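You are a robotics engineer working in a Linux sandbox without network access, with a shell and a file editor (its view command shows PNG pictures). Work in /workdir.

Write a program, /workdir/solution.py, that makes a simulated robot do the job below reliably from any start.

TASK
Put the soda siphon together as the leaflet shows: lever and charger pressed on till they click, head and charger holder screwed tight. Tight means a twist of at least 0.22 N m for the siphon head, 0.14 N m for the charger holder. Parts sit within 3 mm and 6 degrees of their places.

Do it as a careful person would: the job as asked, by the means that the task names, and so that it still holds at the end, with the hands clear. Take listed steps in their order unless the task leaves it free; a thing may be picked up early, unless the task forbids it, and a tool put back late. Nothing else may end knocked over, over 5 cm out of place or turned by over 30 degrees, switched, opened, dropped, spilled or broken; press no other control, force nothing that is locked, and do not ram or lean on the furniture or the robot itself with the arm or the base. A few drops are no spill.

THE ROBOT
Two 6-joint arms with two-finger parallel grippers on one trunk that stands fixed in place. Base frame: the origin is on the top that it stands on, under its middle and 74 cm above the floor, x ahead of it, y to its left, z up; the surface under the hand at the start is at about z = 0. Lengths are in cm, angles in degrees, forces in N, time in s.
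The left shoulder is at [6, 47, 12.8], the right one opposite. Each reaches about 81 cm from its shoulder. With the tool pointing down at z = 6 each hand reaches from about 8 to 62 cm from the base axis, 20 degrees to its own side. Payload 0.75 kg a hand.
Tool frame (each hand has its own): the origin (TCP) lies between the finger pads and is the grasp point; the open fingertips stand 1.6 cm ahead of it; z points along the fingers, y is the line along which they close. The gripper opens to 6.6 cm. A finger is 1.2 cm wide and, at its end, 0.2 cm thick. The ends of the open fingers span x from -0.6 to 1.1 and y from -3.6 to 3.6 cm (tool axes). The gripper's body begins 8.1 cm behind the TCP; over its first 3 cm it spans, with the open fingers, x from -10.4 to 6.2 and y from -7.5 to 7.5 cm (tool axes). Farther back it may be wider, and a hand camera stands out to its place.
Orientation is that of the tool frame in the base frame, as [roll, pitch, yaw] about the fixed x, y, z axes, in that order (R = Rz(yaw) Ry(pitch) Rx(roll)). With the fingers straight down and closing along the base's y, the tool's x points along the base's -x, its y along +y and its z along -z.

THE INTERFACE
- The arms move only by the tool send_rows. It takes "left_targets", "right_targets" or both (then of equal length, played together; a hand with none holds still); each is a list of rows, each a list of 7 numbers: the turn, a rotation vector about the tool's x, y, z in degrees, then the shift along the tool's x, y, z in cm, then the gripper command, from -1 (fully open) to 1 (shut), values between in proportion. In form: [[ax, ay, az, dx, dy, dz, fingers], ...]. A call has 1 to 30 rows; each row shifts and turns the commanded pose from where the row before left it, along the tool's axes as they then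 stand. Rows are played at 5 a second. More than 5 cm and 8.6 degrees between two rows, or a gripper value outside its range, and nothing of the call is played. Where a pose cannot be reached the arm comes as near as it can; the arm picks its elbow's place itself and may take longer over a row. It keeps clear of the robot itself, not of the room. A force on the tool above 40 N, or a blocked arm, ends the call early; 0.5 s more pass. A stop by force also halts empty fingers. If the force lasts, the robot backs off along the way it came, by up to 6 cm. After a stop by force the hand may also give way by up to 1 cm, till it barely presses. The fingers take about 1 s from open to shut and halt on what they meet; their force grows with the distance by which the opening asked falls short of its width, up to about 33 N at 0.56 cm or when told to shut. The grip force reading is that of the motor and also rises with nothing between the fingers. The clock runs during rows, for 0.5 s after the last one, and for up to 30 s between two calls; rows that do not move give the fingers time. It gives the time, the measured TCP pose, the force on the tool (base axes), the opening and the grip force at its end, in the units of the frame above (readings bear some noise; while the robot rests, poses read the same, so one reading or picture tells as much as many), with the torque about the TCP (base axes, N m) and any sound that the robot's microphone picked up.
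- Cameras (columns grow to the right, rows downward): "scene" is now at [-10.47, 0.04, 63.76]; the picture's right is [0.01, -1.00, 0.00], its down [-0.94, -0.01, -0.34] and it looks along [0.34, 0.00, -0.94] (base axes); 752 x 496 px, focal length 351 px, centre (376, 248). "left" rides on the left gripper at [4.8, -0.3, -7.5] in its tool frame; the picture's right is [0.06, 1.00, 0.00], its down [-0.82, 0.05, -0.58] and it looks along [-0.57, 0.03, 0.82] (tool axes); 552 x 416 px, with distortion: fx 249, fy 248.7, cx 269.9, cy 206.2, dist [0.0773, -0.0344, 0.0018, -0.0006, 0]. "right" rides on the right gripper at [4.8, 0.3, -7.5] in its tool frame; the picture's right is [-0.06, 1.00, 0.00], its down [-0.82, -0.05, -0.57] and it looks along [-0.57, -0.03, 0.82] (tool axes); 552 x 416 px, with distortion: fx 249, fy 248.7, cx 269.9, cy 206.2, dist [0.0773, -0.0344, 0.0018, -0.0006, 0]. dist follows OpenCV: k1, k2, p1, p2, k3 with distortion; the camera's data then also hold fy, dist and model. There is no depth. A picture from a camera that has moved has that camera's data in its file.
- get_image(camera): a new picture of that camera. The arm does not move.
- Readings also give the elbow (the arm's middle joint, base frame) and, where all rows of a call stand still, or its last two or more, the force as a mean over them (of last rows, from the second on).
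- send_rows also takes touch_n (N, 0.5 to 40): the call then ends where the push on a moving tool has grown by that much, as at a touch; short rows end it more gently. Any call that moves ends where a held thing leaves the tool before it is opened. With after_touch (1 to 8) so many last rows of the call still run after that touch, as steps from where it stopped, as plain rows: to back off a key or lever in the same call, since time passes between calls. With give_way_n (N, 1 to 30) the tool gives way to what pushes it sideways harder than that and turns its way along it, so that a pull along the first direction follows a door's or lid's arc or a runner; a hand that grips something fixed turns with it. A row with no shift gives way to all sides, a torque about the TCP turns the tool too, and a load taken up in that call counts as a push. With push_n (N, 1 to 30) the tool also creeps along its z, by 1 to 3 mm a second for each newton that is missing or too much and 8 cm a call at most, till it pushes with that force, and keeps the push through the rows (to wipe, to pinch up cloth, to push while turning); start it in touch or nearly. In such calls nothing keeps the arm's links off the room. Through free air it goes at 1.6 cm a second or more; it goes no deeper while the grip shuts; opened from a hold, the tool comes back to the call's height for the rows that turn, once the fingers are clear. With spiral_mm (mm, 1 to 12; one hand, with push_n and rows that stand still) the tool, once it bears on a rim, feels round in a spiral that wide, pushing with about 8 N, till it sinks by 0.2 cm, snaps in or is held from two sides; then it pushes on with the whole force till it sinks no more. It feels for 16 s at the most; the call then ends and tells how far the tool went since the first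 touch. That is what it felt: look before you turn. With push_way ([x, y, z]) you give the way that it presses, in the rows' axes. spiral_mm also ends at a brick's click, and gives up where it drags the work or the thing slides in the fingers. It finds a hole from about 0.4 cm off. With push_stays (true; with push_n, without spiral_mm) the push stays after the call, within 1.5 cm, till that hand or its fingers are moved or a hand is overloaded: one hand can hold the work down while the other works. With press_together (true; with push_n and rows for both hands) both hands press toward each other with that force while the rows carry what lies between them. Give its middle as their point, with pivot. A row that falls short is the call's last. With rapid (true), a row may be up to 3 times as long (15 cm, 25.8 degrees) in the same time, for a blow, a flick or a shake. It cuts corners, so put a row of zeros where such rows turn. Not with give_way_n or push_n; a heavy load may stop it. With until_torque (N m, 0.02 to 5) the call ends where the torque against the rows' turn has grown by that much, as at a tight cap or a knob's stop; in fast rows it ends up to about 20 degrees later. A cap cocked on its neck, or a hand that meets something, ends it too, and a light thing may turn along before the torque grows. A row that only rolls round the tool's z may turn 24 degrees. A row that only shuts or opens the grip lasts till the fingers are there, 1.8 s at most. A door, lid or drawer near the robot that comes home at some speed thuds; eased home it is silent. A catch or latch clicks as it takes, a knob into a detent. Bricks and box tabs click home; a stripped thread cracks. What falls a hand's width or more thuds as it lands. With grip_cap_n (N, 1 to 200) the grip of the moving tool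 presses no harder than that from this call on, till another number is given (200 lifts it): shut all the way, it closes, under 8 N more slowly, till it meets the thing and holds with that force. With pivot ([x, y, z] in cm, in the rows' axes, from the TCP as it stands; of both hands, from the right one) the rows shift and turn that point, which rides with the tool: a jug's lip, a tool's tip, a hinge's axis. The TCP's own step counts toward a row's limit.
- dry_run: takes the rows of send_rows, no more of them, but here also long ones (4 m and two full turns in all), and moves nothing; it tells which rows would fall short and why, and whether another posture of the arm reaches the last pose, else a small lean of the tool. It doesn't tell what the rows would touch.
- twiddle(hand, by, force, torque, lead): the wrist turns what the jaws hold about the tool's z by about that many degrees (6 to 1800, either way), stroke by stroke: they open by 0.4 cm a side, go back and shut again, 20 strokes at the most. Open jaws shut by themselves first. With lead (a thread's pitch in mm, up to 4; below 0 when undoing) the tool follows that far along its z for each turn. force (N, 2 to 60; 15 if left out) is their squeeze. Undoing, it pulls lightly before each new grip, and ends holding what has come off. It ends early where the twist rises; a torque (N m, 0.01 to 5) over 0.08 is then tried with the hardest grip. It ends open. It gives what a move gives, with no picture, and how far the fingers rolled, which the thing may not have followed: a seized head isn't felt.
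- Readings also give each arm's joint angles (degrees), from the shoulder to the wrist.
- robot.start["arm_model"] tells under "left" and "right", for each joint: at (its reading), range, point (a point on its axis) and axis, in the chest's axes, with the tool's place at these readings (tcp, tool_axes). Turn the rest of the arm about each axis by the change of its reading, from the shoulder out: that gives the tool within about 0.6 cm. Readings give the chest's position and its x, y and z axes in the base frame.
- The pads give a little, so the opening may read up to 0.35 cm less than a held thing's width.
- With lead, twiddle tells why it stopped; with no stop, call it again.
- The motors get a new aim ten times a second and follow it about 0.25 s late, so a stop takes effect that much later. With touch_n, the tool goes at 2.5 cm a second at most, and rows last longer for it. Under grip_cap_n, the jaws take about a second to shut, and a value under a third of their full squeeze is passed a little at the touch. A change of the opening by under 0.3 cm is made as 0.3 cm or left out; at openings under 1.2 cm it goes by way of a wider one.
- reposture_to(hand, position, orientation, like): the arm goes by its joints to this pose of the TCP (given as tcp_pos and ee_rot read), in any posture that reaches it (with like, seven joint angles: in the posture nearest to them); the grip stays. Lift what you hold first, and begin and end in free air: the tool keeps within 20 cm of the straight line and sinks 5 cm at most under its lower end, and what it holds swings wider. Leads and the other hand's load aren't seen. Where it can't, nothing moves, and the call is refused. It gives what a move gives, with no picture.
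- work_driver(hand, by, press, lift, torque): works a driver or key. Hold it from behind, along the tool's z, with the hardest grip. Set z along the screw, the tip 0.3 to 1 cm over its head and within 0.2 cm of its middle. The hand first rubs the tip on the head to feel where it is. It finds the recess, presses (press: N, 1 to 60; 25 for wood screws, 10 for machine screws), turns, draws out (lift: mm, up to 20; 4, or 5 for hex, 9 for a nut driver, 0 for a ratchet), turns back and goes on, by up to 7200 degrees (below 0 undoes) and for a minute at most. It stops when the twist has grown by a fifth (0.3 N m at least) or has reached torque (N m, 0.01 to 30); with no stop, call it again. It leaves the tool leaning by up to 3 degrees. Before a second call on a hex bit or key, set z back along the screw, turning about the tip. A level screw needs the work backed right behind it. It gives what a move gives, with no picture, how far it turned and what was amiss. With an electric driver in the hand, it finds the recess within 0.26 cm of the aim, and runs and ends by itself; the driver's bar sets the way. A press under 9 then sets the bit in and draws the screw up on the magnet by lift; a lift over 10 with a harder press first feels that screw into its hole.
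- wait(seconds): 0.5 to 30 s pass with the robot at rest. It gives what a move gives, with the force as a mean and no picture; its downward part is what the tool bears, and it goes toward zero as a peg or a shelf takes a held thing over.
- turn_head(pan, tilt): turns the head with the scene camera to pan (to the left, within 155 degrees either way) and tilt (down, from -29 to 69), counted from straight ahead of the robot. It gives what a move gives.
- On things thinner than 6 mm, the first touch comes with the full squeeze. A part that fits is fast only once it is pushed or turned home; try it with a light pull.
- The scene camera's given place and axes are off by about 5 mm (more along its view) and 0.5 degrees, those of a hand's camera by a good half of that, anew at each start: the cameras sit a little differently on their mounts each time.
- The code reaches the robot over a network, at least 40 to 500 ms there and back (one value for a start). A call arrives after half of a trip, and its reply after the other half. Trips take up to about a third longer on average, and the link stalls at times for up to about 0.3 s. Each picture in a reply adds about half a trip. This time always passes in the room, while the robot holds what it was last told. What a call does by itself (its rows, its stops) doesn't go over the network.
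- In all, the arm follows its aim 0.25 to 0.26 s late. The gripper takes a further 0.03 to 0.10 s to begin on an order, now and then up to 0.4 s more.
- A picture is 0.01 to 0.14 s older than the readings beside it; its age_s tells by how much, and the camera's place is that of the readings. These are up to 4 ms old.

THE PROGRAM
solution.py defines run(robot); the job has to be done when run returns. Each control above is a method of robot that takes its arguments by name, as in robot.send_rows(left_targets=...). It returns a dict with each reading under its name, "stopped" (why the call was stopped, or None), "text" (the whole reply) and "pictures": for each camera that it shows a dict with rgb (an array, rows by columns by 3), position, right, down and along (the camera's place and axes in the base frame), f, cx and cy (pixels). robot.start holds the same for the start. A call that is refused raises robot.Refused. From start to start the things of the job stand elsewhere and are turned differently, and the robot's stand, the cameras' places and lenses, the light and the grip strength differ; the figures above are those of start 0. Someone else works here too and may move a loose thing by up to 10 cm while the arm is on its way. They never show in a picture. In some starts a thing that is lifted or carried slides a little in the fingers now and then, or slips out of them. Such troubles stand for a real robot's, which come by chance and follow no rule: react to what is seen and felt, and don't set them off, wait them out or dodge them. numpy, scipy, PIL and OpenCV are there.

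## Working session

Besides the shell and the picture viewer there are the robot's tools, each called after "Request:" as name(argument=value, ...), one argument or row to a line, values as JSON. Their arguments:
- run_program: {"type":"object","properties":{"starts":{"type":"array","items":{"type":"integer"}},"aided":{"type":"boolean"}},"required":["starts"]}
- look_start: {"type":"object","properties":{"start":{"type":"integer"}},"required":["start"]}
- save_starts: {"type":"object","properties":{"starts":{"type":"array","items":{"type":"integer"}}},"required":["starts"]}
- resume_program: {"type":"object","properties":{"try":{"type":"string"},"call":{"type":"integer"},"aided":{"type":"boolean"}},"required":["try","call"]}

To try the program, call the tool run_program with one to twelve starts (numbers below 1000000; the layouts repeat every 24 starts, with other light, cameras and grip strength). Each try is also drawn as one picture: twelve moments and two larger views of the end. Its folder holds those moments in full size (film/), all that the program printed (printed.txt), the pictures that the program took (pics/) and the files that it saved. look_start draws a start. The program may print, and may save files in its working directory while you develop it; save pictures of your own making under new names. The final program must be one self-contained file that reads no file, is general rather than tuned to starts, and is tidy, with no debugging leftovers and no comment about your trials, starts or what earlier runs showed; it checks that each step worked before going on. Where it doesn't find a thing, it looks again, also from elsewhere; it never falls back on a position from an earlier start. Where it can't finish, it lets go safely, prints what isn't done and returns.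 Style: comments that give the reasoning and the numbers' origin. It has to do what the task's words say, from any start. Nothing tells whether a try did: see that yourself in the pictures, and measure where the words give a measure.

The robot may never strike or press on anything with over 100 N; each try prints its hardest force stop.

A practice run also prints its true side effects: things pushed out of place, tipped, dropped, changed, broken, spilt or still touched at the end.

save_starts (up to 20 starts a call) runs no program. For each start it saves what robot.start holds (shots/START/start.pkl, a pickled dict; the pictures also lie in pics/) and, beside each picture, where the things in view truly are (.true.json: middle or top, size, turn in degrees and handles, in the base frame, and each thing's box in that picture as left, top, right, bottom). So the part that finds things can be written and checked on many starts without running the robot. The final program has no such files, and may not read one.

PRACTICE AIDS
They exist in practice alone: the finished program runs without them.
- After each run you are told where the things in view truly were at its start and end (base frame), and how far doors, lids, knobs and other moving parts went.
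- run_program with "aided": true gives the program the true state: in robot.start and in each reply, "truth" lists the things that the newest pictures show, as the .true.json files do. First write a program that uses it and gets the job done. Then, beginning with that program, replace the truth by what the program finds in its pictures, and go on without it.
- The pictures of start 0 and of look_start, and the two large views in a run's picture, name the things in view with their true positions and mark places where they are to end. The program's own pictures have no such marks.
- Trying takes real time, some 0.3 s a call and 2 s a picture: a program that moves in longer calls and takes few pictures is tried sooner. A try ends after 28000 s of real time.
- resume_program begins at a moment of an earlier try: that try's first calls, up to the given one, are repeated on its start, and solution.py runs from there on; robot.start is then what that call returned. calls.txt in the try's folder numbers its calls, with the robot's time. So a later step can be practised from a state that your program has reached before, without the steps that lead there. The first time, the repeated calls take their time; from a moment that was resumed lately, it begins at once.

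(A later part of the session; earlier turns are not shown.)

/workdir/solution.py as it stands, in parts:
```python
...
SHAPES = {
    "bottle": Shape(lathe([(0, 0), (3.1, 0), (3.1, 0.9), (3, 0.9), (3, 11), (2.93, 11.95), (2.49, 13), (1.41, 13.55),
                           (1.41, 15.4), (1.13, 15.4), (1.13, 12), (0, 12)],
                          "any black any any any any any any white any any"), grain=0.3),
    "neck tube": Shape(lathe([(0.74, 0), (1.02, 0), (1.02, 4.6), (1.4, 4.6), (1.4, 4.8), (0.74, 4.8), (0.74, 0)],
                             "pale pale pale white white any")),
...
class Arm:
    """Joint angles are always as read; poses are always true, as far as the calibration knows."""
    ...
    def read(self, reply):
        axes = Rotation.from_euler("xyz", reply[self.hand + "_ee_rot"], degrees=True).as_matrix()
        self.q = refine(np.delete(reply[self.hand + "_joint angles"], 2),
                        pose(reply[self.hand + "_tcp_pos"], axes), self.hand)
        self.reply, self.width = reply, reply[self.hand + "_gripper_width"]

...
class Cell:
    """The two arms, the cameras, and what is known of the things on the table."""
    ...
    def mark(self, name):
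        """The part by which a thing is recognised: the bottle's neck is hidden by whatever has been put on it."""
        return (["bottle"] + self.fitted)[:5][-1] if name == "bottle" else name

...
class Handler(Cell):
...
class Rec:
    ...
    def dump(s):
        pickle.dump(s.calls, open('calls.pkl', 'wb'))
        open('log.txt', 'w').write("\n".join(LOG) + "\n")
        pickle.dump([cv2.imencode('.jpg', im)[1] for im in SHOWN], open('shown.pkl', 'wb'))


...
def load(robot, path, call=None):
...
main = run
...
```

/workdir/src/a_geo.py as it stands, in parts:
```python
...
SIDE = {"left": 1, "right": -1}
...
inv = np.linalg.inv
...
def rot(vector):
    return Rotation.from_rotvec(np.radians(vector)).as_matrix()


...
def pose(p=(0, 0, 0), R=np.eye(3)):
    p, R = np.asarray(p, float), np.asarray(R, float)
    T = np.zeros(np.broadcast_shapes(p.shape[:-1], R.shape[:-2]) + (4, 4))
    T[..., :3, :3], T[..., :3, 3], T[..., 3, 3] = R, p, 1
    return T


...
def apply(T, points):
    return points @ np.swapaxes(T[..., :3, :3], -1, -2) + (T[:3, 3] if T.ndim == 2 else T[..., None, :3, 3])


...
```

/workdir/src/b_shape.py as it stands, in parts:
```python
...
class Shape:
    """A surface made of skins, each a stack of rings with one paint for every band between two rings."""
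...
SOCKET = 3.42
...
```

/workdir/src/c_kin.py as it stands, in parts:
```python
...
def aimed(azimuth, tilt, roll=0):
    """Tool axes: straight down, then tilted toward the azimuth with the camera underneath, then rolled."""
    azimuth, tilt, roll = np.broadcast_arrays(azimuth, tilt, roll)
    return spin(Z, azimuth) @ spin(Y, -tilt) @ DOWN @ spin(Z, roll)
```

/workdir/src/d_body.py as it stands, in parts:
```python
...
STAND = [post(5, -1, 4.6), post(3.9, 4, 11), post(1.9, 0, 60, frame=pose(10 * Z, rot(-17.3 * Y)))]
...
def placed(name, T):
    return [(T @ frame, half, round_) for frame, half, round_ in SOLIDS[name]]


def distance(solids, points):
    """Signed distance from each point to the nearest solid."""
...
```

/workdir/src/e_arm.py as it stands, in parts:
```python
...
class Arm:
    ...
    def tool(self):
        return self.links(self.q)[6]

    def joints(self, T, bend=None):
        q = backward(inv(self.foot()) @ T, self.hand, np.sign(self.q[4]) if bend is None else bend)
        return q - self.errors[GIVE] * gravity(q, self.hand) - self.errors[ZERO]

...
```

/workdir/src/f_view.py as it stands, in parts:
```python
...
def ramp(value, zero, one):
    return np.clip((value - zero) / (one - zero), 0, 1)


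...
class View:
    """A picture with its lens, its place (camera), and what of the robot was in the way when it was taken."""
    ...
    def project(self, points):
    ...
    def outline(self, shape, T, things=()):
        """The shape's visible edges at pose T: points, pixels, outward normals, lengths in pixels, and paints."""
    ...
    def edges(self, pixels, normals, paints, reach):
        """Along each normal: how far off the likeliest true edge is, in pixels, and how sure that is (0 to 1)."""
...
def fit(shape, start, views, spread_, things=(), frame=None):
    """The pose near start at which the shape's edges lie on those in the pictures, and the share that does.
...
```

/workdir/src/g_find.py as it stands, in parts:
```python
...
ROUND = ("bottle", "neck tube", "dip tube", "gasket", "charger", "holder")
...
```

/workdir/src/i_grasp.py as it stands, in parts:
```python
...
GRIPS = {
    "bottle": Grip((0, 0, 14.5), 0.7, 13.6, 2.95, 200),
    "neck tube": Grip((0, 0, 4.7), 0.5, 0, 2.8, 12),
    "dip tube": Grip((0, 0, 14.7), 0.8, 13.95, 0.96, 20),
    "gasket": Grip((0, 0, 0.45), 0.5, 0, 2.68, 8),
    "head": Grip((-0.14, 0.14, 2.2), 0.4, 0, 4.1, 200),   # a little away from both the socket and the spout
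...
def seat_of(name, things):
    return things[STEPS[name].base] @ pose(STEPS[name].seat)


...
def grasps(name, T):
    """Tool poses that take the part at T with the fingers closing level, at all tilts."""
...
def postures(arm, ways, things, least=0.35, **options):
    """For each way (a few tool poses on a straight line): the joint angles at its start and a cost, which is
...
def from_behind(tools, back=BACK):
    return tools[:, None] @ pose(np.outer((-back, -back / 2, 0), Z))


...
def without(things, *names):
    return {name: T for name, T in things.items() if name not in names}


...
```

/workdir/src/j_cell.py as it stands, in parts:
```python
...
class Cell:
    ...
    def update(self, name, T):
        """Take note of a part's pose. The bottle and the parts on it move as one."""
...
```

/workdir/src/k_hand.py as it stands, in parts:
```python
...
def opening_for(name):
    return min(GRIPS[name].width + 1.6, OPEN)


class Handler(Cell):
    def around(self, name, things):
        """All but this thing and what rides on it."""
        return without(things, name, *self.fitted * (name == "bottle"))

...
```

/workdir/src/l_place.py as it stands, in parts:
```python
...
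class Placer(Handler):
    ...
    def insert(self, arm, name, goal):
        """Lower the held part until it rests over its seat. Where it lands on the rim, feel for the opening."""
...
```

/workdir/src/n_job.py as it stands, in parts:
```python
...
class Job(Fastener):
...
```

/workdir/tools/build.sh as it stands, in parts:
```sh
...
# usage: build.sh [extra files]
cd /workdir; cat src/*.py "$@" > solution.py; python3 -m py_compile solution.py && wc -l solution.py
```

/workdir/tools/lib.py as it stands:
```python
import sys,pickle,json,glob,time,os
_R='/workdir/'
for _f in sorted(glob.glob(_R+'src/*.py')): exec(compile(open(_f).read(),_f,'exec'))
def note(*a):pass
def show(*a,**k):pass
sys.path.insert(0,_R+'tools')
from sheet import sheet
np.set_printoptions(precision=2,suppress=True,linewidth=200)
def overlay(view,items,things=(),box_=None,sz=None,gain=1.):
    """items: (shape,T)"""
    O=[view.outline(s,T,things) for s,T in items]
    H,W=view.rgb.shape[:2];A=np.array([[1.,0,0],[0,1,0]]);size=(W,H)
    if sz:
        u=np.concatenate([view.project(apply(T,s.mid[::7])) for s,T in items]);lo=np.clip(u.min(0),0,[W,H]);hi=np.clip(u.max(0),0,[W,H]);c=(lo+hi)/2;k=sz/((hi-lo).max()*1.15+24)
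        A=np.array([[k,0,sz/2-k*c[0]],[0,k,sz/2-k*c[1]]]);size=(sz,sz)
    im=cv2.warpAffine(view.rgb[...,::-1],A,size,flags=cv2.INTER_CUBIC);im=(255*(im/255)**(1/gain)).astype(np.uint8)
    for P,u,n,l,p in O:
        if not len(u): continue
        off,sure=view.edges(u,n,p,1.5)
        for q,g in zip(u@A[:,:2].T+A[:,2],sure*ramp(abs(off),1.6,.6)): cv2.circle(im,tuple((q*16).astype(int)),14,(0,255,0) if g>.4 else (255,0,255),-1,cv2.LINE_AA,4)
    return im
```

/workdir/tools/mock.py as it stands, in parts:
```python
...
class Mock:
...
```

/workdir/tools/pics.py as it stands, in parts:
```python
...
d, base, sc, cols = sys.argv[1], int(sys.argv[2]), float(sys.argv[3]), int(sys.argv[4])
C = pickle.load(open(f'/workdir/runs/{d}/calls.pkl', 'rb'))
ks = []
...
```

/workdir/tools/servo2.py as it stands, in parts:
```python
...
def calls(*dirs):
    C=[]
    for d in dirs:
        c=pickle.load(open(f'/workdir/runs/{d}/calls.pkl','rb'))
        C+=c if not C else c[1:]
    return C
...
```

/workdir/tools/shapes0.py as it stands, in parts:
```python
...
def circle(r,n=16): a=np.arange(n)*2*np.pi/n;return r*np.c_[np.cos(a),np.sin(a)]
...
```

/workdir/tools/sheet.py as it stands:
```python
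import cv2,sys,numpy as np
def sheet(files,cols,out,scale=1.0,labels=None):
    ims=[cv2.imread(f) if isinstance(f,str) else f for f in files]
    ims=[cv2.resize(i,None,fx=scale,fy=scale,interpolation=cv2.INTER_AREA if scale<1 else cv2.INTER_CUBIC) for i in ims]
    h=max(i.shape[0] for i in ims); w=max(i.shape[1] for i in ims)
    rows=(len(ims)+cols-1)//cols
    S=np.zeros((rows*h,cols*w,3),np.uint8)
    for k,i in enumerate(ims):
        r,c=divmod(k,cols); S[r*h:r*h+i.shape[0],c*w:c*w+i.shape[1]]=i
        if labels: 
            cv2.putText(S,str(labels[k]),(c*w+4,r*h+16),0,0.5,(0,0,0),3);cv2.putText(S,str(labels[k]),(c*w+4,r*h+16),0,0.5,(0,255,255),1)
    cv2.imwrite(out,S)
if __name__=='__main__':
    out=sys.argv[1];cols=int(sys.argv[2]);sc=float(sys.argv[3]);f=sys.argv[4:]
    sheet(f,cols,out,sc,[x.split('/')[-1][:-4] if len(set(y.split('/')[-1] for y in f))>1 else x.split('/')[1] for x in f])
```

View /workdir/view/maps.png

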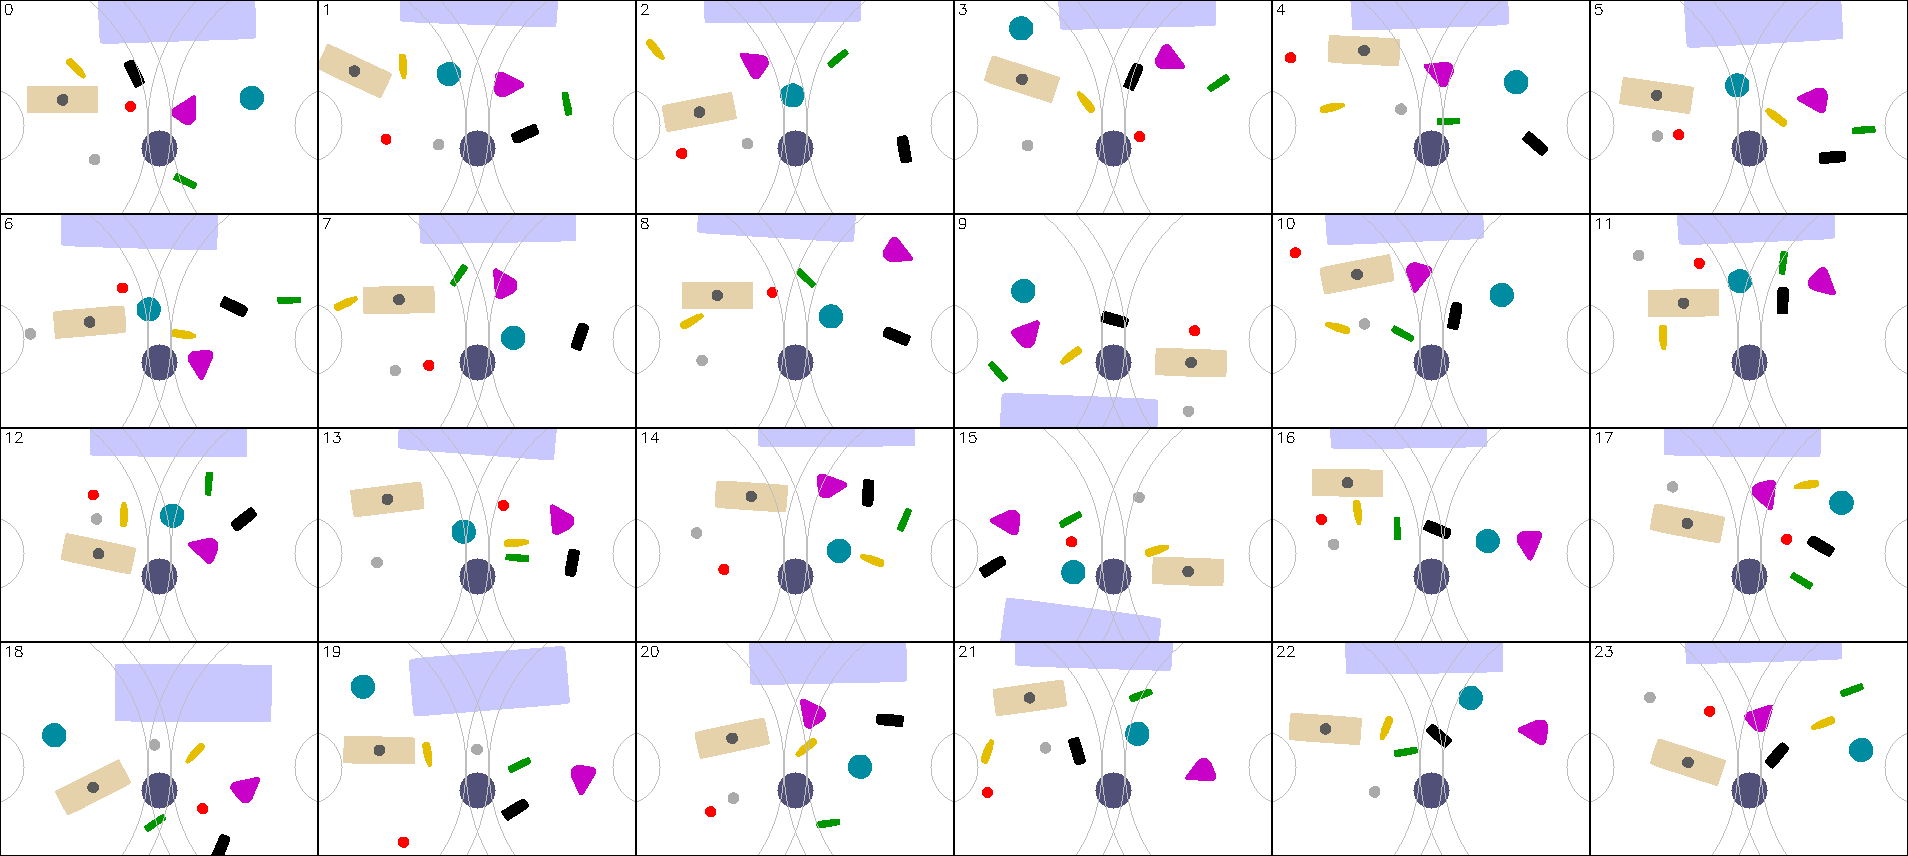

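```bash
cd /workdir && export OMP_NUM_THREADS=1 OPENBLAS_NUM_THREADS=1; cat > tools/harvest.py <<'EOF'
"""replays a run with its own solution.py and stores what each line-up saw: usage harvest.py run"""
import sys, pickle, copy, types, numpy as np
run = sys.argv[1]
src = open(f'/workdir/runs/{run}/solution.py').read()
exec(compile(src, 'solution.py', 'exec'))
show = lambda *a, **k: None
save = lambda *a: None
class Replay:
    class Refused(Exception): pass
    def __init__(s, d):
        s.C = pickle.load(open(f'/workdir/runs/{d}/calls.pkl', 'rb')); s.k = 0; s.start = s.C[0][2]
    def __getattr__(s, n):
        def g(**k):
            s.k += 1; assert s.C[s.k][0] == n, (s.k, n, s.C[s.k][0]); return s.C[s.k][2]
        return g
R = Replay(run); OUT = []
note = lambda *a: None
def strip(v):
    v = copy.copy(v); v.maps = {}; v.arm = v.arm and v.arm.hand; v.held = [([n for n in SHAPES if SHAPES[n] is s][0], T) for s, T in v.held]
    return v.__dict__ | {'fingers': v.fingers and v.fingers.__dict__}
_sighted = Cell.sighted
def sighted(self, name, views, shift=0.4):
    before = dict(self.things); ok = _sighted(self, name, views, shift)
    if len(views) < 5:
        OUT.append(dict(k=R.k, kind='sighted', name=name, part=self.mark(name), views=[strip(v) for v in views], before=before, after=dict(self.things), shift=shift, load=[a.load for a in self.arms if a.load], caller=sys._getframe(2).f_code.co_name))
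    return ok
Cell.sighted = sighted
_creep = Arm.creep
def creep(self, T, way, *a, **k):
    r = _creep(self, T, way, *a, **k)
    OUT.append(dict(k=R.k, kind='creep', tool=self.tool, load=self.load, left=r, q=self.q))
    return r
Arm.creep = creep
_in = Handler.in_hand
def in_hand(self, arm):
    before = arm.load; v = _in(self, arm)
    OUT.append(dict(k=R.k, kind='in hand', before=before, load=arm.load, view=strip(v), things=dict(self.things)))
    return v
Handler.in_hand = in_hand
try: main(R)
except Exception as e: print('ended', R.k, repr(e)[:200])
print(run, R.k, len(R.C), len(OUT))
pickle.dump(OUT, open(f'/workdir/view/h_{run}.pkl', 'wb'))
EOF
(time python3 tools/harvest.py 035_start0) 2>&1 | grep -v "^$\|user\|sys" & (time python3 tools/harvest.py 035_start2) 2>&1 | grep -v "^$\|user\|sys"; wait; python3 tools/harvest.py 035_start4 | tail -1
```

```text
Traceback (most recent call last):
  File "/workdir/tools/harvest.py", line 16, in <module>
    R = Replay(run); OUT = []
  File "/workdir/tools/harvest.py", line 11, in __init__
    s.C = pickle.load(open(f'/workdir/runs/{d}/calls.pkl', 'rb')); s.k = 0; s.start = s.C[0][2]
                      ~~~~^^^^^^^^^^^^^^^^^^^^^^^^^^^^^^^^^^^^^^
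FileNotFoundError: [Errno 2] No such file or directory: '/workdir/runs/<function run at 0x7f61cac82de0>/calls.pkl'
real	0m0.715s
Traceback (most recent call last):
  File "/workdir/tools/harvest.py", line 16, in <module>
    R = Replay(run); OUT = []
  File "/workdir/tools/harvest.py", line 11, in __init__
    s.C = pickle.load(open(f'/workdir/runs/{d}/calls.pkl', 'rb')); s.k = 0; s.start = s.C[0][2]
                      ~~~~^^^^^^^^^^^^^^^^^^^^^^^^^^^^^^^^^^^^^^
FileNotFoundError: [Errno 2] No such file or directory: '/workdir/runs/<function run at 0x7f6e53712de0>/calls.pkl'
real	0m0.720sTraceback (most recent call last):
  File "/workdir/tools/harvest.py", line 16, in <module>
    R = Replay(run); OUT = []
  File "/workdir/tools/harvest.py", line 11, in __init__
    s.C = pickle.load(open(f'/workdir/runs/{d}/calls.pkl', 'rb')); s.k = 0; s.start = s.C[0][2]
                      ~~~~^^^^^^^^^^^^^^^^^^^^^^^^^^^^^^^^^^^^^^
FileNotFoundError: [Errno 2] No such file or directory: '/workdir/runs/<function run at 0x7f04773eede0>/calls.pkl'
```

```bash
cd /workdir && export OMP_NUM_THREADS=1 OPENBLAS_NUM_THREADS=1; sed -i "s/^run = sys.argv\[1\]/RUN = sys.argv[1]/; s/runs\/{run}/runs\/{RUN}/; s/Replay(run)/Replay(RUN)/; s/print(run,/print(RUN,/; s/h_{run}/h_{RUN}/" tools/harvest.py
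(time python3 tools/harvest.py 035_start0) 2>&1 | grep -v "^$\|user\|sys" & (time python3 tools/harvest.py 035_start2) 2>&1 | grep -v "^$\|user\|sys"; wait; python3 tools/harvest.py 035_start4 | tail -1
```

```text
Setback: the charger does not go in
Setback: the charger does not go in
Setback: the charger does not go in
Setback: the charger does not go in
Setback: the charger does not go in
Setback: the charger does not go in
Setback: the charger does not go in
Not done: place the charger, press the charger, place the holder, screw the holder
035_start2 918 919 174
real	2m3.564s
Setback: the charger does not go in
Setback: the charger cannot be put there the way it is held
The siphon is put together.
035_start0 766 767 117
real	2m30.454s
035_start4 349 350 59
```

```bash
cd /workdir && export OMP_NUM_THREADS=1 OPENBLAS_NUM_THREADS=1; cat > tools/hv.py <<'EOF'
import sys;sys.path.insert(0,'/workdir/tools')
from lib import *
def unstrip(d):
    v=View.__new__(View);v.__dict__.update(d);v.maps={}
    if d['fingers']: f=Shape.__new__(Shape);f.__dict__.update(d['fingers']);v.fingers=f
    v.held=[(SHAPES[n],T) for n,T in d['held']]
    return v
def harvest(run): return pickle.load(open(f'/workdir/view/h_{run}.pkl','rb'))
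EOF
cat > /tmp/t2.py <<'EOF'
import sys;sys.path.insert(0,'/workdir/tools')
from hv import *
for run in sys.argv[1:]:
    H=harvest(run)
    for i,h in enumerate(H):
        if h['kind']=='sighted' and h['caller']=='line_up':
            views=[unstrip(v) for v in h['views']];part=h['part'];T0=h['before'][part];name=h['load'][0][0]
            others=list(without(h['before'],part).items());mid=apply(T0,SHAPES[part].centre)
            res=[]
            for sp in ((.25,.25,.1),(.3,.3,.3),(.5,.5,.5)):
                T,s=fit(SHAPES[part],T0,views,(*sp,.01,.01,.01 if part in ROUND else 6),others,pose(mid))
                th=dict(h['before']);step=T@inv(T0);seat=step@seat_of(name,th)
                res.append((s,seat[:3,3]))
            cs=[]
            for g in H[i+1:]:
                if g['kind']=='creep' and g['load']: cs.append(g)
                if g['kind']=='sighted':break
            print(run,h['k'],name,'seat0',seat_of(name,h['before'])[:3,3],' | '.join(f'{s:.2f} {p}' for s,p in res))
            print('      ',*[(g['tool']@g['load'][1])[:3,3]-res[2][1] for g in cs])
EOF
python3 /tmp/t2.py 035_start0 035_start2 035_start4
```

```text
035_start0 75 neck tube seat0 [ 13.8  -24.96  10.78] 0.88 [ 13.81 -25.03  10.89] | 0.88 [ 13.8  -25.03  10.9 ] | 0.88 [ 13.8  -25.03  10.9 ]
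       [-0.04  0.03  3.82] [0.17 0.24 0.83]
035_start0 112 dip tube seat0 [ 13.8  -25.03   1.95] 0.85 [ 13.79 -24.98   1.93] | 0.86 [ 13.79 -24.98   1.92] | 0.86 [ 13.78 -24.97   1.91]
       [ 0.02  0.29 13.65] [ 0.09 -0.09 13.06] [ 0.05 -0.02  0.16]
035_start0 156 gasket seat0 [ 13.79 -24.98  15.91] 0.60 [ 13.76 -25.06  15.9 ] | 0.59 [ 13.76 -25.06  15.9 ] | 0.59 [ 13.76 -25.06  15.9 ]
       [-0.04 -0.04  0.23]
035_start0 190 head seat0 [ 13.76 -25.06  14.34] 0.71 [ 13.72 -25.11  14.3 ] | 0.72 [ 13.72 -25.11  14.3 ] | 0.72 [ 13.72 -25.11  14.3 ]
       [0.09 0.07 0.78]
035_start0 341 lever seat0 [ 13.73 -25.04  18.87] 0.85 [ 13.68 -25.11  18.82] | 0.84 [ 13.68 -25.11  18.82] | 0.84 [ 13.68 -25.11  18.82]
       [ 0.01 -0.02  0.18]
035_start0 394 charger seat0 [ 16.34 -27.27  17.76] 0.57 [ 16.36 -27.31  17.6 ] | 0.59 [ 16.36 -27.34  17.54] | 0.59 [ 16.37 -27.33  17.55]
       [ 0.05 -0.01  0.94] [0.08 0.25 1.57] [ 0.08 -0.14  1.56] [ 0.01 -0.01  1.6 ] [0.17 0.04 1.61] [0.13 0.36 1.64] [ 0.19 -0.2   1.7 ]
035_start0 580 charger seat0 [ 19.78 -29.96  17.72] 0.65 [ 19.77 -29.86  17.84] | 0.65 [ 19.77 -29.86  17.84] | 0.65 [ 19.77 -29.86  17.84]
       [0.06 0.08 0.64]
035_start0 656 holder seat0 [ 19.78 -29.92  18.06] 0.75 [ 20.13 -29.19  18.06] | 0.76 [ 20.13 -29.19  18.07] | 0.76 [ 20.13 -29.19  18.06]
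       [-0.1  -0.19  5.57] [-0.12 -0.16  0.73]
035_start2 97 neck tube seat0 [11.96  6.04 10.99] 0.75 [11.96  6.04 10.92] | 0.76 [11.96  6.04 10.92] | 0.76 [11.96  6.04 10.92]
       [0.   0.03 3.97] [0.04 0.02 0.69]
035_start2 135 dip tube seat0 [11.96  6.04  2.1 ] 0.85 [12.03  6.09  1.92] | 0.85 [12.03  6.08  1.88] | 0.85 [12.03  6.08  1.88]
       [ 0.03 -0.03 13.11] [-0.06  0.12  0.24]
035_start2 170 gasket seat0 [12.03  6.09 15.9 ] 0.59 [11.96  6.08 15.9 ] | 0.59 [11.96  6.07 15.92] | 0.58 [11.97  6.07 15.92]
       [0.02 0.06 0.24]
035_start2 206 head seat0 [11.96  6.08 14.51] 0.83 [11.98  6.06 14.28] | 0.84 [11.98  6.06 14.27] | 0.83 [11.98  6.06 14.27]
       [-0.07  0.01  0.72]
035_start2 377 lever seat0 [12.07  6.22 18.85] 0.84 [12.11  6.25 18.75] | 0.84 [12.11  6.25 18.75] | 0.84 [12.11  6.25 18.74]
       [-0.   -0.03  0.89] [-0.04  0.08  0.98] [ 0.1  -0.14  0.18]
035_start2 459 charger seat0 [14.98  8.33 17.74] 0.59 [14.94  8.37 17.87] | 0.59 [14.94  8.37 17.87] | 0.59 [14.94  8.37 17.87]
       [-0.02 -0.02  1.05] [0.13 0.04 0.9 ] [-0.14 -0.17  1.39] [-0.12  0.13  1.37] [ 0.08 -0.11  0.89] [0.2  0.07 1.04] [-0.26 -0.24  1.38]
035_start2 514 charger seat0 [14.94  8.37 17.87] 0.60 [14.95  8.36 17.86] | 0.59 [14.95  8.36 17.87] | 0.60 [14.95  8.36 17.87]
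       [ 0.01 -0.01  0.94] [0.12 0.01 0.9 ] [-0.14 -0.2   1.43] [-0.09  0.12  1.41] [ 0.04 -0.12  0.91] [0.25 0.08 1.05] [-0.29 -0.23  1.38] [ 12.37   7.14 -16.87]
035_start2 593 charger seat0 [14.95  8.36 17.86] 0.61 [15.01  8.35 17.87] | 0.61 [15.    8.35 17.87] | 0.60 [15.    8.35 17.86]
       [-0.01 -0.07  1.03] [0.15 0.04 0.88] [-0.13 -0.17  1.38] [-0.1   0.13  1.39] [ 0.08 -0.16  1.05] [0.25 0.08 1.37] [-0.31 -0.27  1.39]
035_start2 646 charger seat0 [15.01  8.35 17.87] 0.60 [15.03  8.32 17.87] | 0.60 [15.03  8.32 17.87] | 0.61 [15.03  8.32 17.87]
       [-0.   -0.03  0.89] [0.13 0.06 1.04] [-0.17 -0.11  1.41] [-0.03  0.06  1.1 ] [ 0.09 -0.15  1.29] [0.22 0.12 1.38] [-0.32 -0.15  1.38] [ 11.83   5.61 -16.86]
035_start2 722 charger seat0 [15.03  8.32 17.87] 0.60 [15.03  8.21 17.8 ] | 0.60 [15.03  8.21 17.81] | 0.60 [15.02  8.21 17.79]
       [ 0.05 -0.03  0.97] [0.19 0.03 0.94] [-0.14 -0.15  1.44] [-0.02 -0.01  0.95] [ 0.08 -0.14  0.93] [0.3  0.08 1.41] [-0.26 -0.23  1.45]
035_start2 779 charger seat0 [15.03  8.21 17.8 ] 0.54 [15.14  8.2  17.86] | 0.54 [15.14  8.2  17.86] | 0.54 [15.14  8.2  17.86]
       [ 0.02 -0.04  0.87] [0.15 0.07 0.85] [-0.15 -0.1   1.38] [-0.    0.09  0.9 ] [ 0.09 -0.16  1.28] [0.22 0.12 1.35] [-0.25 -0.26  1.34] [ 12.08   7.39 -16.84]
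035_start2 858 charger seat0 [15.14  8.2  17.86] 0.56 [15.13  8.13 17.85] | 0.55 [15.13  8.13 17.84] | 0.55 [15.13  8.13 17.84]
       [-0.09  0.04  1.39] [0.14 0.03 1.11] [-0.13 -0.17  1.39] [-0.02  0.06  1.09] [ 0.1  -0.16  0.85] [0.25 0.09 1.09] [-0.2  -0.26  1.39] [ 12.1    7.48 -16.86]
035_start4 95 neck tube seat0 [16.71  6.8  10.92] 0.82 [16.72  6.91 10.88] | 0.82 [16.72  6.91 10.87] | 0.82 [16.72  6.9  10.87]
       [-0.03  0.04  3.94] [-0.02  0.08  0.69]
035_start4 129 dip tube seat0 [16.72  6.91  1.89] 0.89 [16.67  6.95  1.94] | 0.89 [16.67  6.95  1.96] | 0.89 [16.67  6.95  1.96]
       [-0.04 -0.03 12.87] [-0.01  0.09  0.02]
035_start4 165 gasket seat0 [16.67  6.95 15.93] 0.67 [16.67  6.94 15.94] | 0.67 [16.67  6.94 15.94] | 0.67 [16.67  6.94 15.94]
       [-0.03 -0.02  0.22]
035_start4 198 head seat0 [16.68  6.94 14.72] 0.84 [16.69  6.85 14.48] | 0.77 [16.7   6.85 14.44] | 0.78 [16.7   6.85 14.43]
       [-0.07  0.03  0.69]
```

```bash
cd /workdir && export OMP_NUM_THREADS=1 OPENBLAS_NUM_THREADS=1; cat > /tmp/t3.py <<'EOF'
import sys;sys.path.insert(0,'/workdir/tools')
from hv import *
ims=[]
def crop(v,items,c,r=45,sz=400):
    u=v.project(c[None])[0];k=sz/2/r
    A=np.array([[k,0,sz/2-k*u[0]],[0,k,sz/2-k*u[1]]]);im=cv2.warpAffine(v.rgb[...,::-1],A,(sz,sz),flags=cv2.INTER_CUBIC)
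    v.held=[]
    for n,T in items:
        P,uu,nn,l,p=v.outline(SHAPES[n],T,[it for it in items if it[0]!=n])
        for q in uu@A[:,:2].T+A[:,2]: cv2.circle(im,tuple((q*16).astype(int)),20,(0,255,0) if n=='head' else (255,0,255),-1,cv2.LINE_AA,4)
    return im
for run,ks in (('035_start0',(590,)),('035_start2',(454,456,458))):
    H=harvest(run)
    for i,h in enumerate(H):
        if h['kind']=='in hand' and h['k'] in ks:
            v=unstrip(h['view']);T=v.tool@h['load'][1]
            head=h['things']['head'] if h['k']==590 else [g for g in H if g['k']==459 and g['kind']=='sighted'][0]['after']['head']
            ims.append(crop(v,[('charger',T),('head',head)],T[:3,3]+.5*Z))
            ims.append(crop(v,[('charger',T),('head',head)],apply(head,np.array([SOCKET,0,4.3])) if h['k']!=590 else T[:3,3]+6*Z))
sheet(ims,4,'/workdir/view/p.png')
EOF
python3 /tmp/t3.py;  sed -n '/^580 sighted/,/^594 seated/p' runs/035_start0/log.txt
```

```text
580 sighted head 0.65 [-0.    0.11  0.11  0.   -0.   -0.06]
583    creep [ 0.03 -0.05 -0.8 ] 0.00 [-0.24 -0.03 -0.07] 1.66
584    creep [-0.03 -0.06 -0.62] 0.00 [-0.42  0.23 -0.06] 3.74
585    creep [-0.02 -0.08 -0.54] 0.09 [-0.62  0.3   0.01] 7.69
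586    creep [-0.04 -0.08 -0.44] 0.15 [-0.97  0.37  0.08] 11.56
587    creep [-0.12 -0.01 -0.27] 0.16 [-1.23  0.61  0.14] 13.91
588    creep [-0.07 -0.05 -0.22] 0.28 [-1.71  0.6   0.38] 19.08
589    creep [-0.06 -0.07 -0.19] 0.39 [-2.05  0.89  0.45] 23.73
589 lowered charger [0. 0. 0.] 0.64 [ 0.06  0.07  0.64  2.05 -0.89 -0.45]
590 in hand charger 0.61 0.55 [-0.01 -0.   -0.15  0.01 -1.71  0.01]
594 seated charger 0.78 [-0.03  0.03  0.5   0.02 -1.43  0.  ]
```

View /workdir/view/p.png

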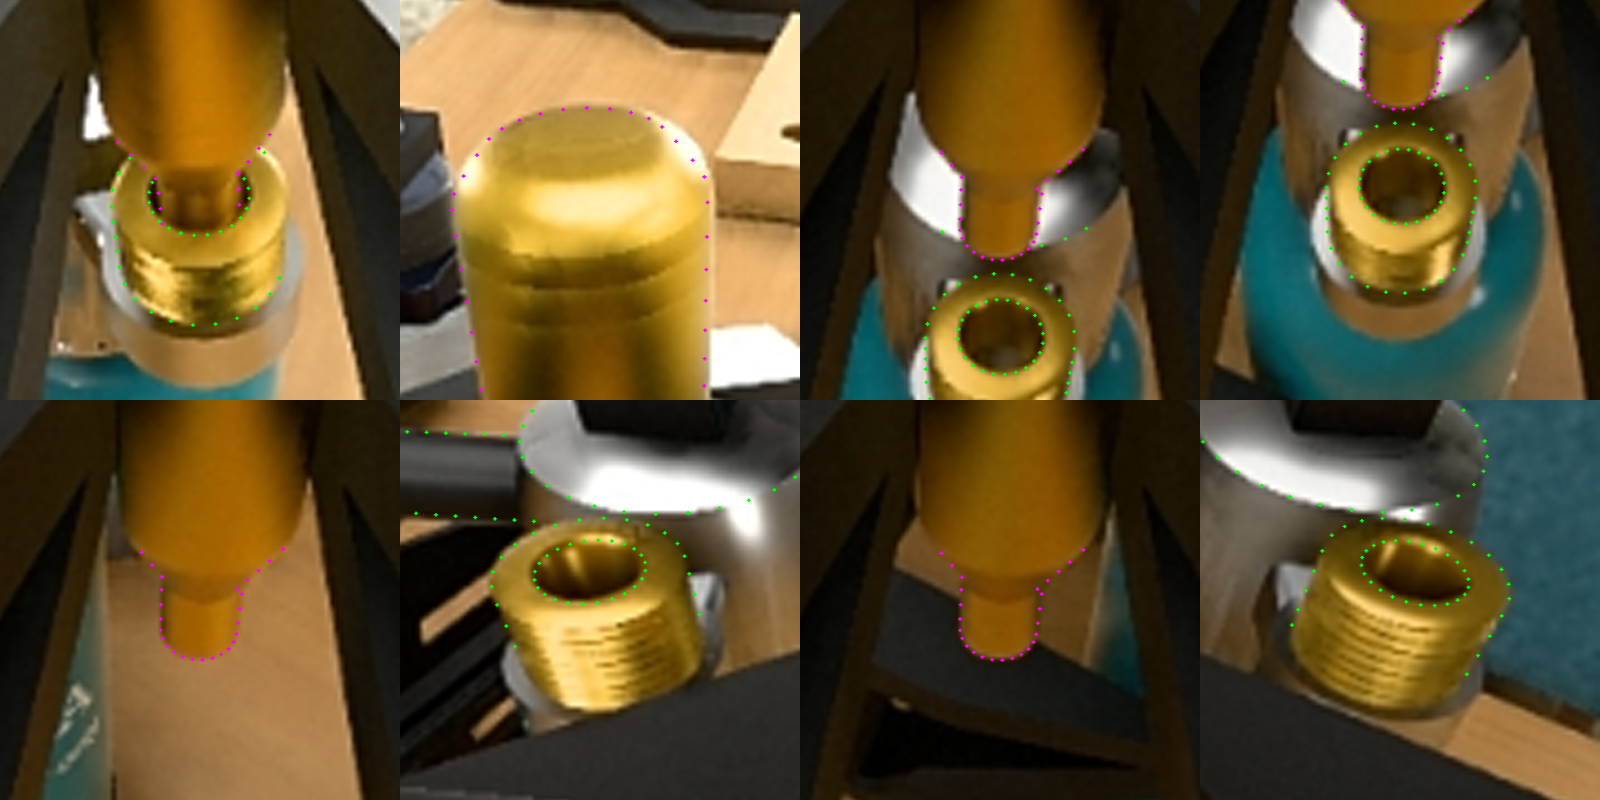

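```bash
cd /workdir && export OMP_NUM_THREADS=1 OPENBLAS_NUM_THREADS=1; cat > tools/t_pick.py <<'EOF'
"""how often a part has no grasp, in the layouts jittered and mirrored"""
import sys;sys.path.insert(0,'/workdir/tools')
import lib
from lib import *
from mock import Mock
L=pickle.load(open('/workdir/view/layouts.pkl','rb'))
def job(s=0):
    m=Mock(pickle.load(open(f'/workdir/shots/{s}/start.pkl','rb')));j=Job(m);j.things=dict(L[s]);m.job=j
    for a in j.arms:
        a.q=m.q[a.hand]=a.joints(pose((27,44*SIDE[a.hand],29),aimed(-20*SIDE[a.hand],0)),1)
    return j
def pick(j,name,things,**k):
    tools=grasps(name,things[name]);tools=tools[0] if isinstance(tools,tuple) else tools
    return min(postures(a,from_behind(tools),j.around(name,things),opening=opening_for(name),load=None,near=['table'],**k)[1].min() for a in j.arms)
def one(a):
    s,n=a;rng=np.random.default_rng(s);j=job(s);out=[]
    for i in range(n):
        things=dict(L[s])
        for name in GRIPS:
            th=dict(things)
            if i and name!='dip tube':
                for _ in range(50):
                    T=things[name];mid=apply(T,SHAPES[name].centre)*(1,1,0);r=(1.5,4,10)[i%3]
                    T=pose(mid+np.r_[rng.uniform(-r,r,2),0],rot(rng.uniform(-1,1)*(20 if i%3==0 else 180)*Z))@pose(-mid)@T
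                    if distance(STAND+[x for t in without(things,name).items() for x in placed(*t)],apply(T,SHAPES[name].mid[::5])).min()>1.0: break
                th[name]=T
            out.append((s,i,name,pick(j,name,th),th))
            if name!='bottle': things.pop(name)
    return out
if __name__=='__main__':
    from multiprocessing import Pool
    R=sum(Pool(2).map(one,[(s,int(sys.argv[1])) for s in range(24)]),[])
    for name in GRIPS:
        c=np.array([r[3] for r in R if r[2]==name]);print(name,len(c),'none',(c==np.inf).sum(),'>3',(c>3).sum(),'as laid out',[(r[0],round(r[3],1)) for r in R if r[2]==name and r[1]==0 and r[3]>2.2])
    bad=[r for r in R if r[3]==np.inf];pickle.dump(bad,open('/workdir/view/nopick.pkl','wb'))
    for r in bad: print(r[:3],apply(r[4][r[2]],SHAPES[r[2]].centre)[:2])
EOF
time python3 tools/t_pick.py 19
```

```text
bottle 456 none 0 >3 0 as laid out []
neck tube 456 none 0 >3 0 as laid out []
dip tube 456 none 0 >3 0 as laid out []
gasket 456 none 0 >3 0 as laid out []
head 456 none 26 >3 26 as laid out [(0, np.float64(3.0))]
lever 456 none 7 >3 17 as laid out [(4, np.float64(4.2))]
charger 456 none 16 >3 24 as laid out [(8, np.float64(2.2)), (15, np.float64(inf))]
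holder 456 none 4 >3 5 as laid out []
(0, 3, 'head') [ 9.8  -5.87]
(0, 10, 'head') [ 7.44 -6.57]
(0, 18, 'head') [ 9.79 -5.78]
(1, 5, 'head') [ 9.72 -5.84]
(2, 5, 'head') [16.8  10.41]
(2, 11, 'head') [24.95  4.77]
(5, 5, 'lever') [ -0.76 -28.98]
(5, 11, 'lever') [  1.23 -23.26]
(6, 1, 'head') [  2.2  -12.34]
(6, 3, 'head') [  0.88 -10.8 ]
(6, 4, 'head') [ -0.91 -14.8 ]
(6, 6, 'head') [ -0.01 -11.69]
(6, 10, 'charger') [ 5.55 -7.25]
(6, 15, 'head') [ -1.54 -11.97]
(6, 18, 'head') [ -1.65 -12.34]
(7, 1, 'charger') [16.33 39.46]
(7, 2, 'head') [15.05 -2.66]
(7, 5, 'charger') [13.01 35.88]
(8, 3, 'charger') [11.75 27.36]
(8, 11, 'head') [ 33.75 -21.47]
(9, 5, 'head') [ 2.67 28.63]
(9, 10, 'head') [ 8.38 24.7 ]
(9, 11, 'lever') [-7.94 35.86]
(9, 13, 'head') [11.4  27.15]
(9, 17, 'charger') [-7.46  5.  ]
(11, 4, 'lever') [ 23.08 -10.32]
(12, 2, 'head') [  7.62 -10.63]
(12, 8, 'head') [  0.88 -16.61]
(12, 16, 'head') [  3.99 -11.26]
(14, 3, 'charger') [  4.2  -20.66]
(14, 10, 'charger') [  3.59 -18.6 ]
(14, 17, 'head') [17.93 -9.15]
(15, 0, 'charger') [  7.  -11.9]
(15, 2, 'holder') [-3.39 27.56]
(15, 4, 'charger') [  7.97 -10.96]
(15, 12, 'charger') [  7.28 -12.16]
(15, 14, 'charger') [-0.29 -7.91]
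(15, 15, 'charger') [  8.26 -11.58]
(15, 18, 'charger') [  8.13 -11.02]
(16, 12, 'head') [  9.07 -25.97]
(16, 15, 'head') [  8.92 -25.88]
(16, 16, 'head') [  6.55 -24.8 ]
(16, 17, 'head') [ -0.02 -20.45]
(17, 2, 'head') [18.98  4.72]
(17, 8, 'charger') [ 27.06 -18.83]
(18, 10, 'lever') [-6.55 -1.74]
(19, 1, 'holder') [-4.03 -7.06]
(19, 5, 'charger') [ 4.4  20.65]
(19, 9, 'charger') [ 8.84 13.96]
(19, 17, 'holder') [-1.51 -7.54]
(20, 5, 'lever') [ 0.74 -6.97]
(21, 5, 'holder') [12.25  0.86]
(22, 13, 'lever') [12.33  9.55]
real	3m14.309s
user	5m43.483s
sys	0m35.360s
```

```bash
cd /workdir && export OMP_NUM_THREADS=1 OPENBLAS_NUM_THREADS=1; cat > tools/nopick.py <<'EOF'
import sys;sys.path.insert(0,'/workdir/tools')
from lib import *
bad=pickle.load(open('/workdir/view/nopick.pkl','rb'));ims=[]
for s,i,name,c,th in bad[:60]:
    c=apply(th[name],SHAPES[name].centre);g=np.mgrid[12:-12:150j,12:-12:150j,0:1].transpose(1,2,3,0)[:,:,0]+c*(1,1,0)
    im=np.full((150,150,3),255,np.uint8)
    for n,S in [('stand',STAND)]+[(n,placed(n,T)) for n,T in th.items()]:
        m=np.min([distance(S,g+z*Z) for z in (.4,1,2,3.5,8)],0)<0
        im[m]=(0,0,255) if n==name else {'stand':(90,60,60),'bottle':(160,140,0),'block':(160,200,230),'leaflet':(255,200,200)}.get(n,(120,120,120))
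    im[:,0]=im[0]=0;ims.append(im)
sheet(ims,12,'/workdir/view/p.png',1,[f'{b[0]},{b[1]} {b[2]}' for b in bad[:60]])
EOF
python3 tools/nopick.py
```

```text
(no output)
```

View /workdir/view/p.png

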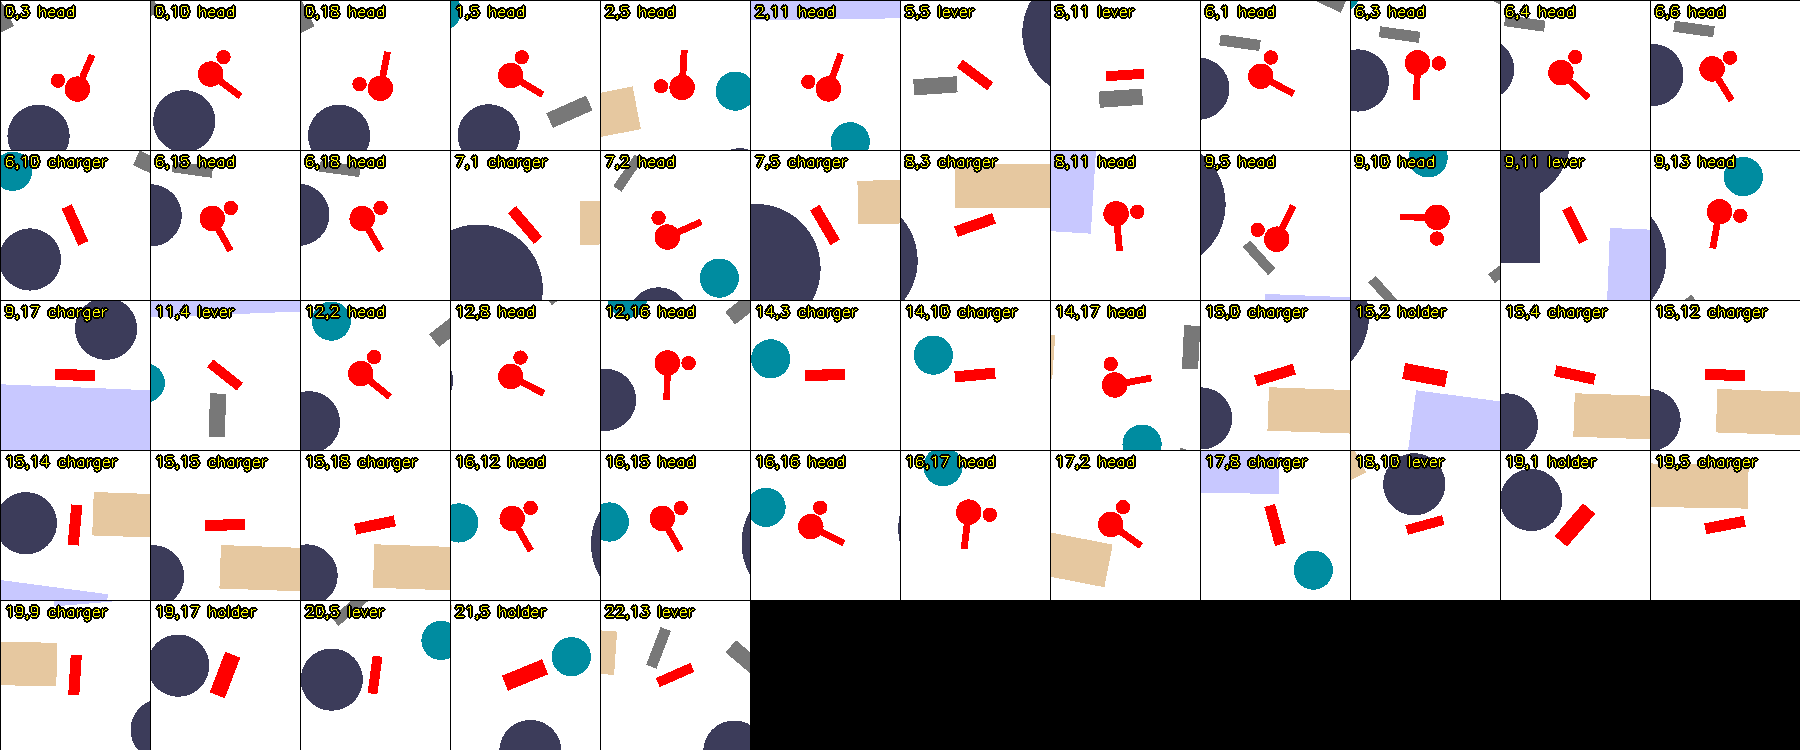

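```bash
cd /workdir && export OMP_NUM_THREADS=1 OPENBLAS_NUM_THREADS=1; cat >> tools/hv.py <<'EOF'
def crop(v,items,c,r=45,sz=400,gain=1.):
    u=v.project(c[None])[0];k=sz/2/r
    A=np.array([[k,0,sz/2-k*u[0]],[0,k,sz/2-k*u[1]]]);im=cv2.warpAffine(v.rgb[...,::-1],A,(sz,sz),flags=cv2.INTER_CUBIC)
    im=(255*(im/255)**(1/gain)).astype(np.uint8);v.held=[]
    for n,T in items:
        P,uu,nn,l,p=v.outline(SHAPES[n],T,[it for it in items if it[0]!=n])
        off,sure=v.edges(uu,nn,p,1.5)
        for q,g in zip(uu@A[:,:2].T+A[:,2],sure*ramp(abs(off),1.6,.6)): cv2.circle(im,tuple((q*16).astype(int)),20,(0,255,0) if g>.4 else (255,0,255),-1,cv2.LINE_AA,4)
    return im
EOF
cat > /tmp/t4.py <<'EOF'
import sys;sys.path.insert(0,'/workdir/tools')
from hv import *
H=harvest('035_start0');ims=[]
for h in H:
    if h['kind']=='sighted' and h['k'] in (642,565):
        v=unstrip(h['views'][-1]);n=h['name'];T=h['after'][n]
        ims+=[crop(v,[(n,T)],apply(T,np.array([0,0,z])),45,400,1.5) for z in (6.3,.5)]
    if h['kind']=='in hand' and h['k'] in (651,575):
        v=unstrip(h['view']);n=h['load'][0];T=v.tool@h['before'][1]
        ims+=[crop(v,[(n,T)],apply(T,np.array([0,0,z])),55,400,1.5) for z in (6.3,.5)]
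sheet(ims,4,'/workdir/view/p.png')
EOF
python3 /tmp/t4.py; grep -A12 '"charger holder"\|"soda charger"' shots/0/pics/000_scene.true.json 2>/dev/null | tr -d ' \n' | cut -c1-600; ls shots/0
```

```text
{"time_s":0.0,"things":[{"name":"sodasiphonbottle","centre":[13.5,-25.1,7.7],"size":[6.3,6.3,15.4],"yaw":-128.0,"tilt":0,"foot_top_z":[0.0,15.4],"box":[492,201,554,260]},{"name":"necktube","centre":[-3.1,17.4,2.4],"size":[2.8,2.6,4.8],"yaw":15.0,"tilt":0,"foot_top_z":[0.0,4.8],"box":[263,322,285,339]},{"name":"diptube","centre":[13.0,26.0,8.2],"size":[2.8,2.8,15.3],"yaw":-90.0,"tilt":0,"foot_top_z":[0.6,15.9],"box":[199,207,239,244]},{"name":"gasket","centre":[11.2,7.7,0.4],"size":[2.8,2.6,0.8],"yaw":19.0,"tilt":0,"foot_top_z":[0.0,0.8],"box":[329,248,344,263]},{"name":"siphonhead","centre":[1
pics
start.pkl
```

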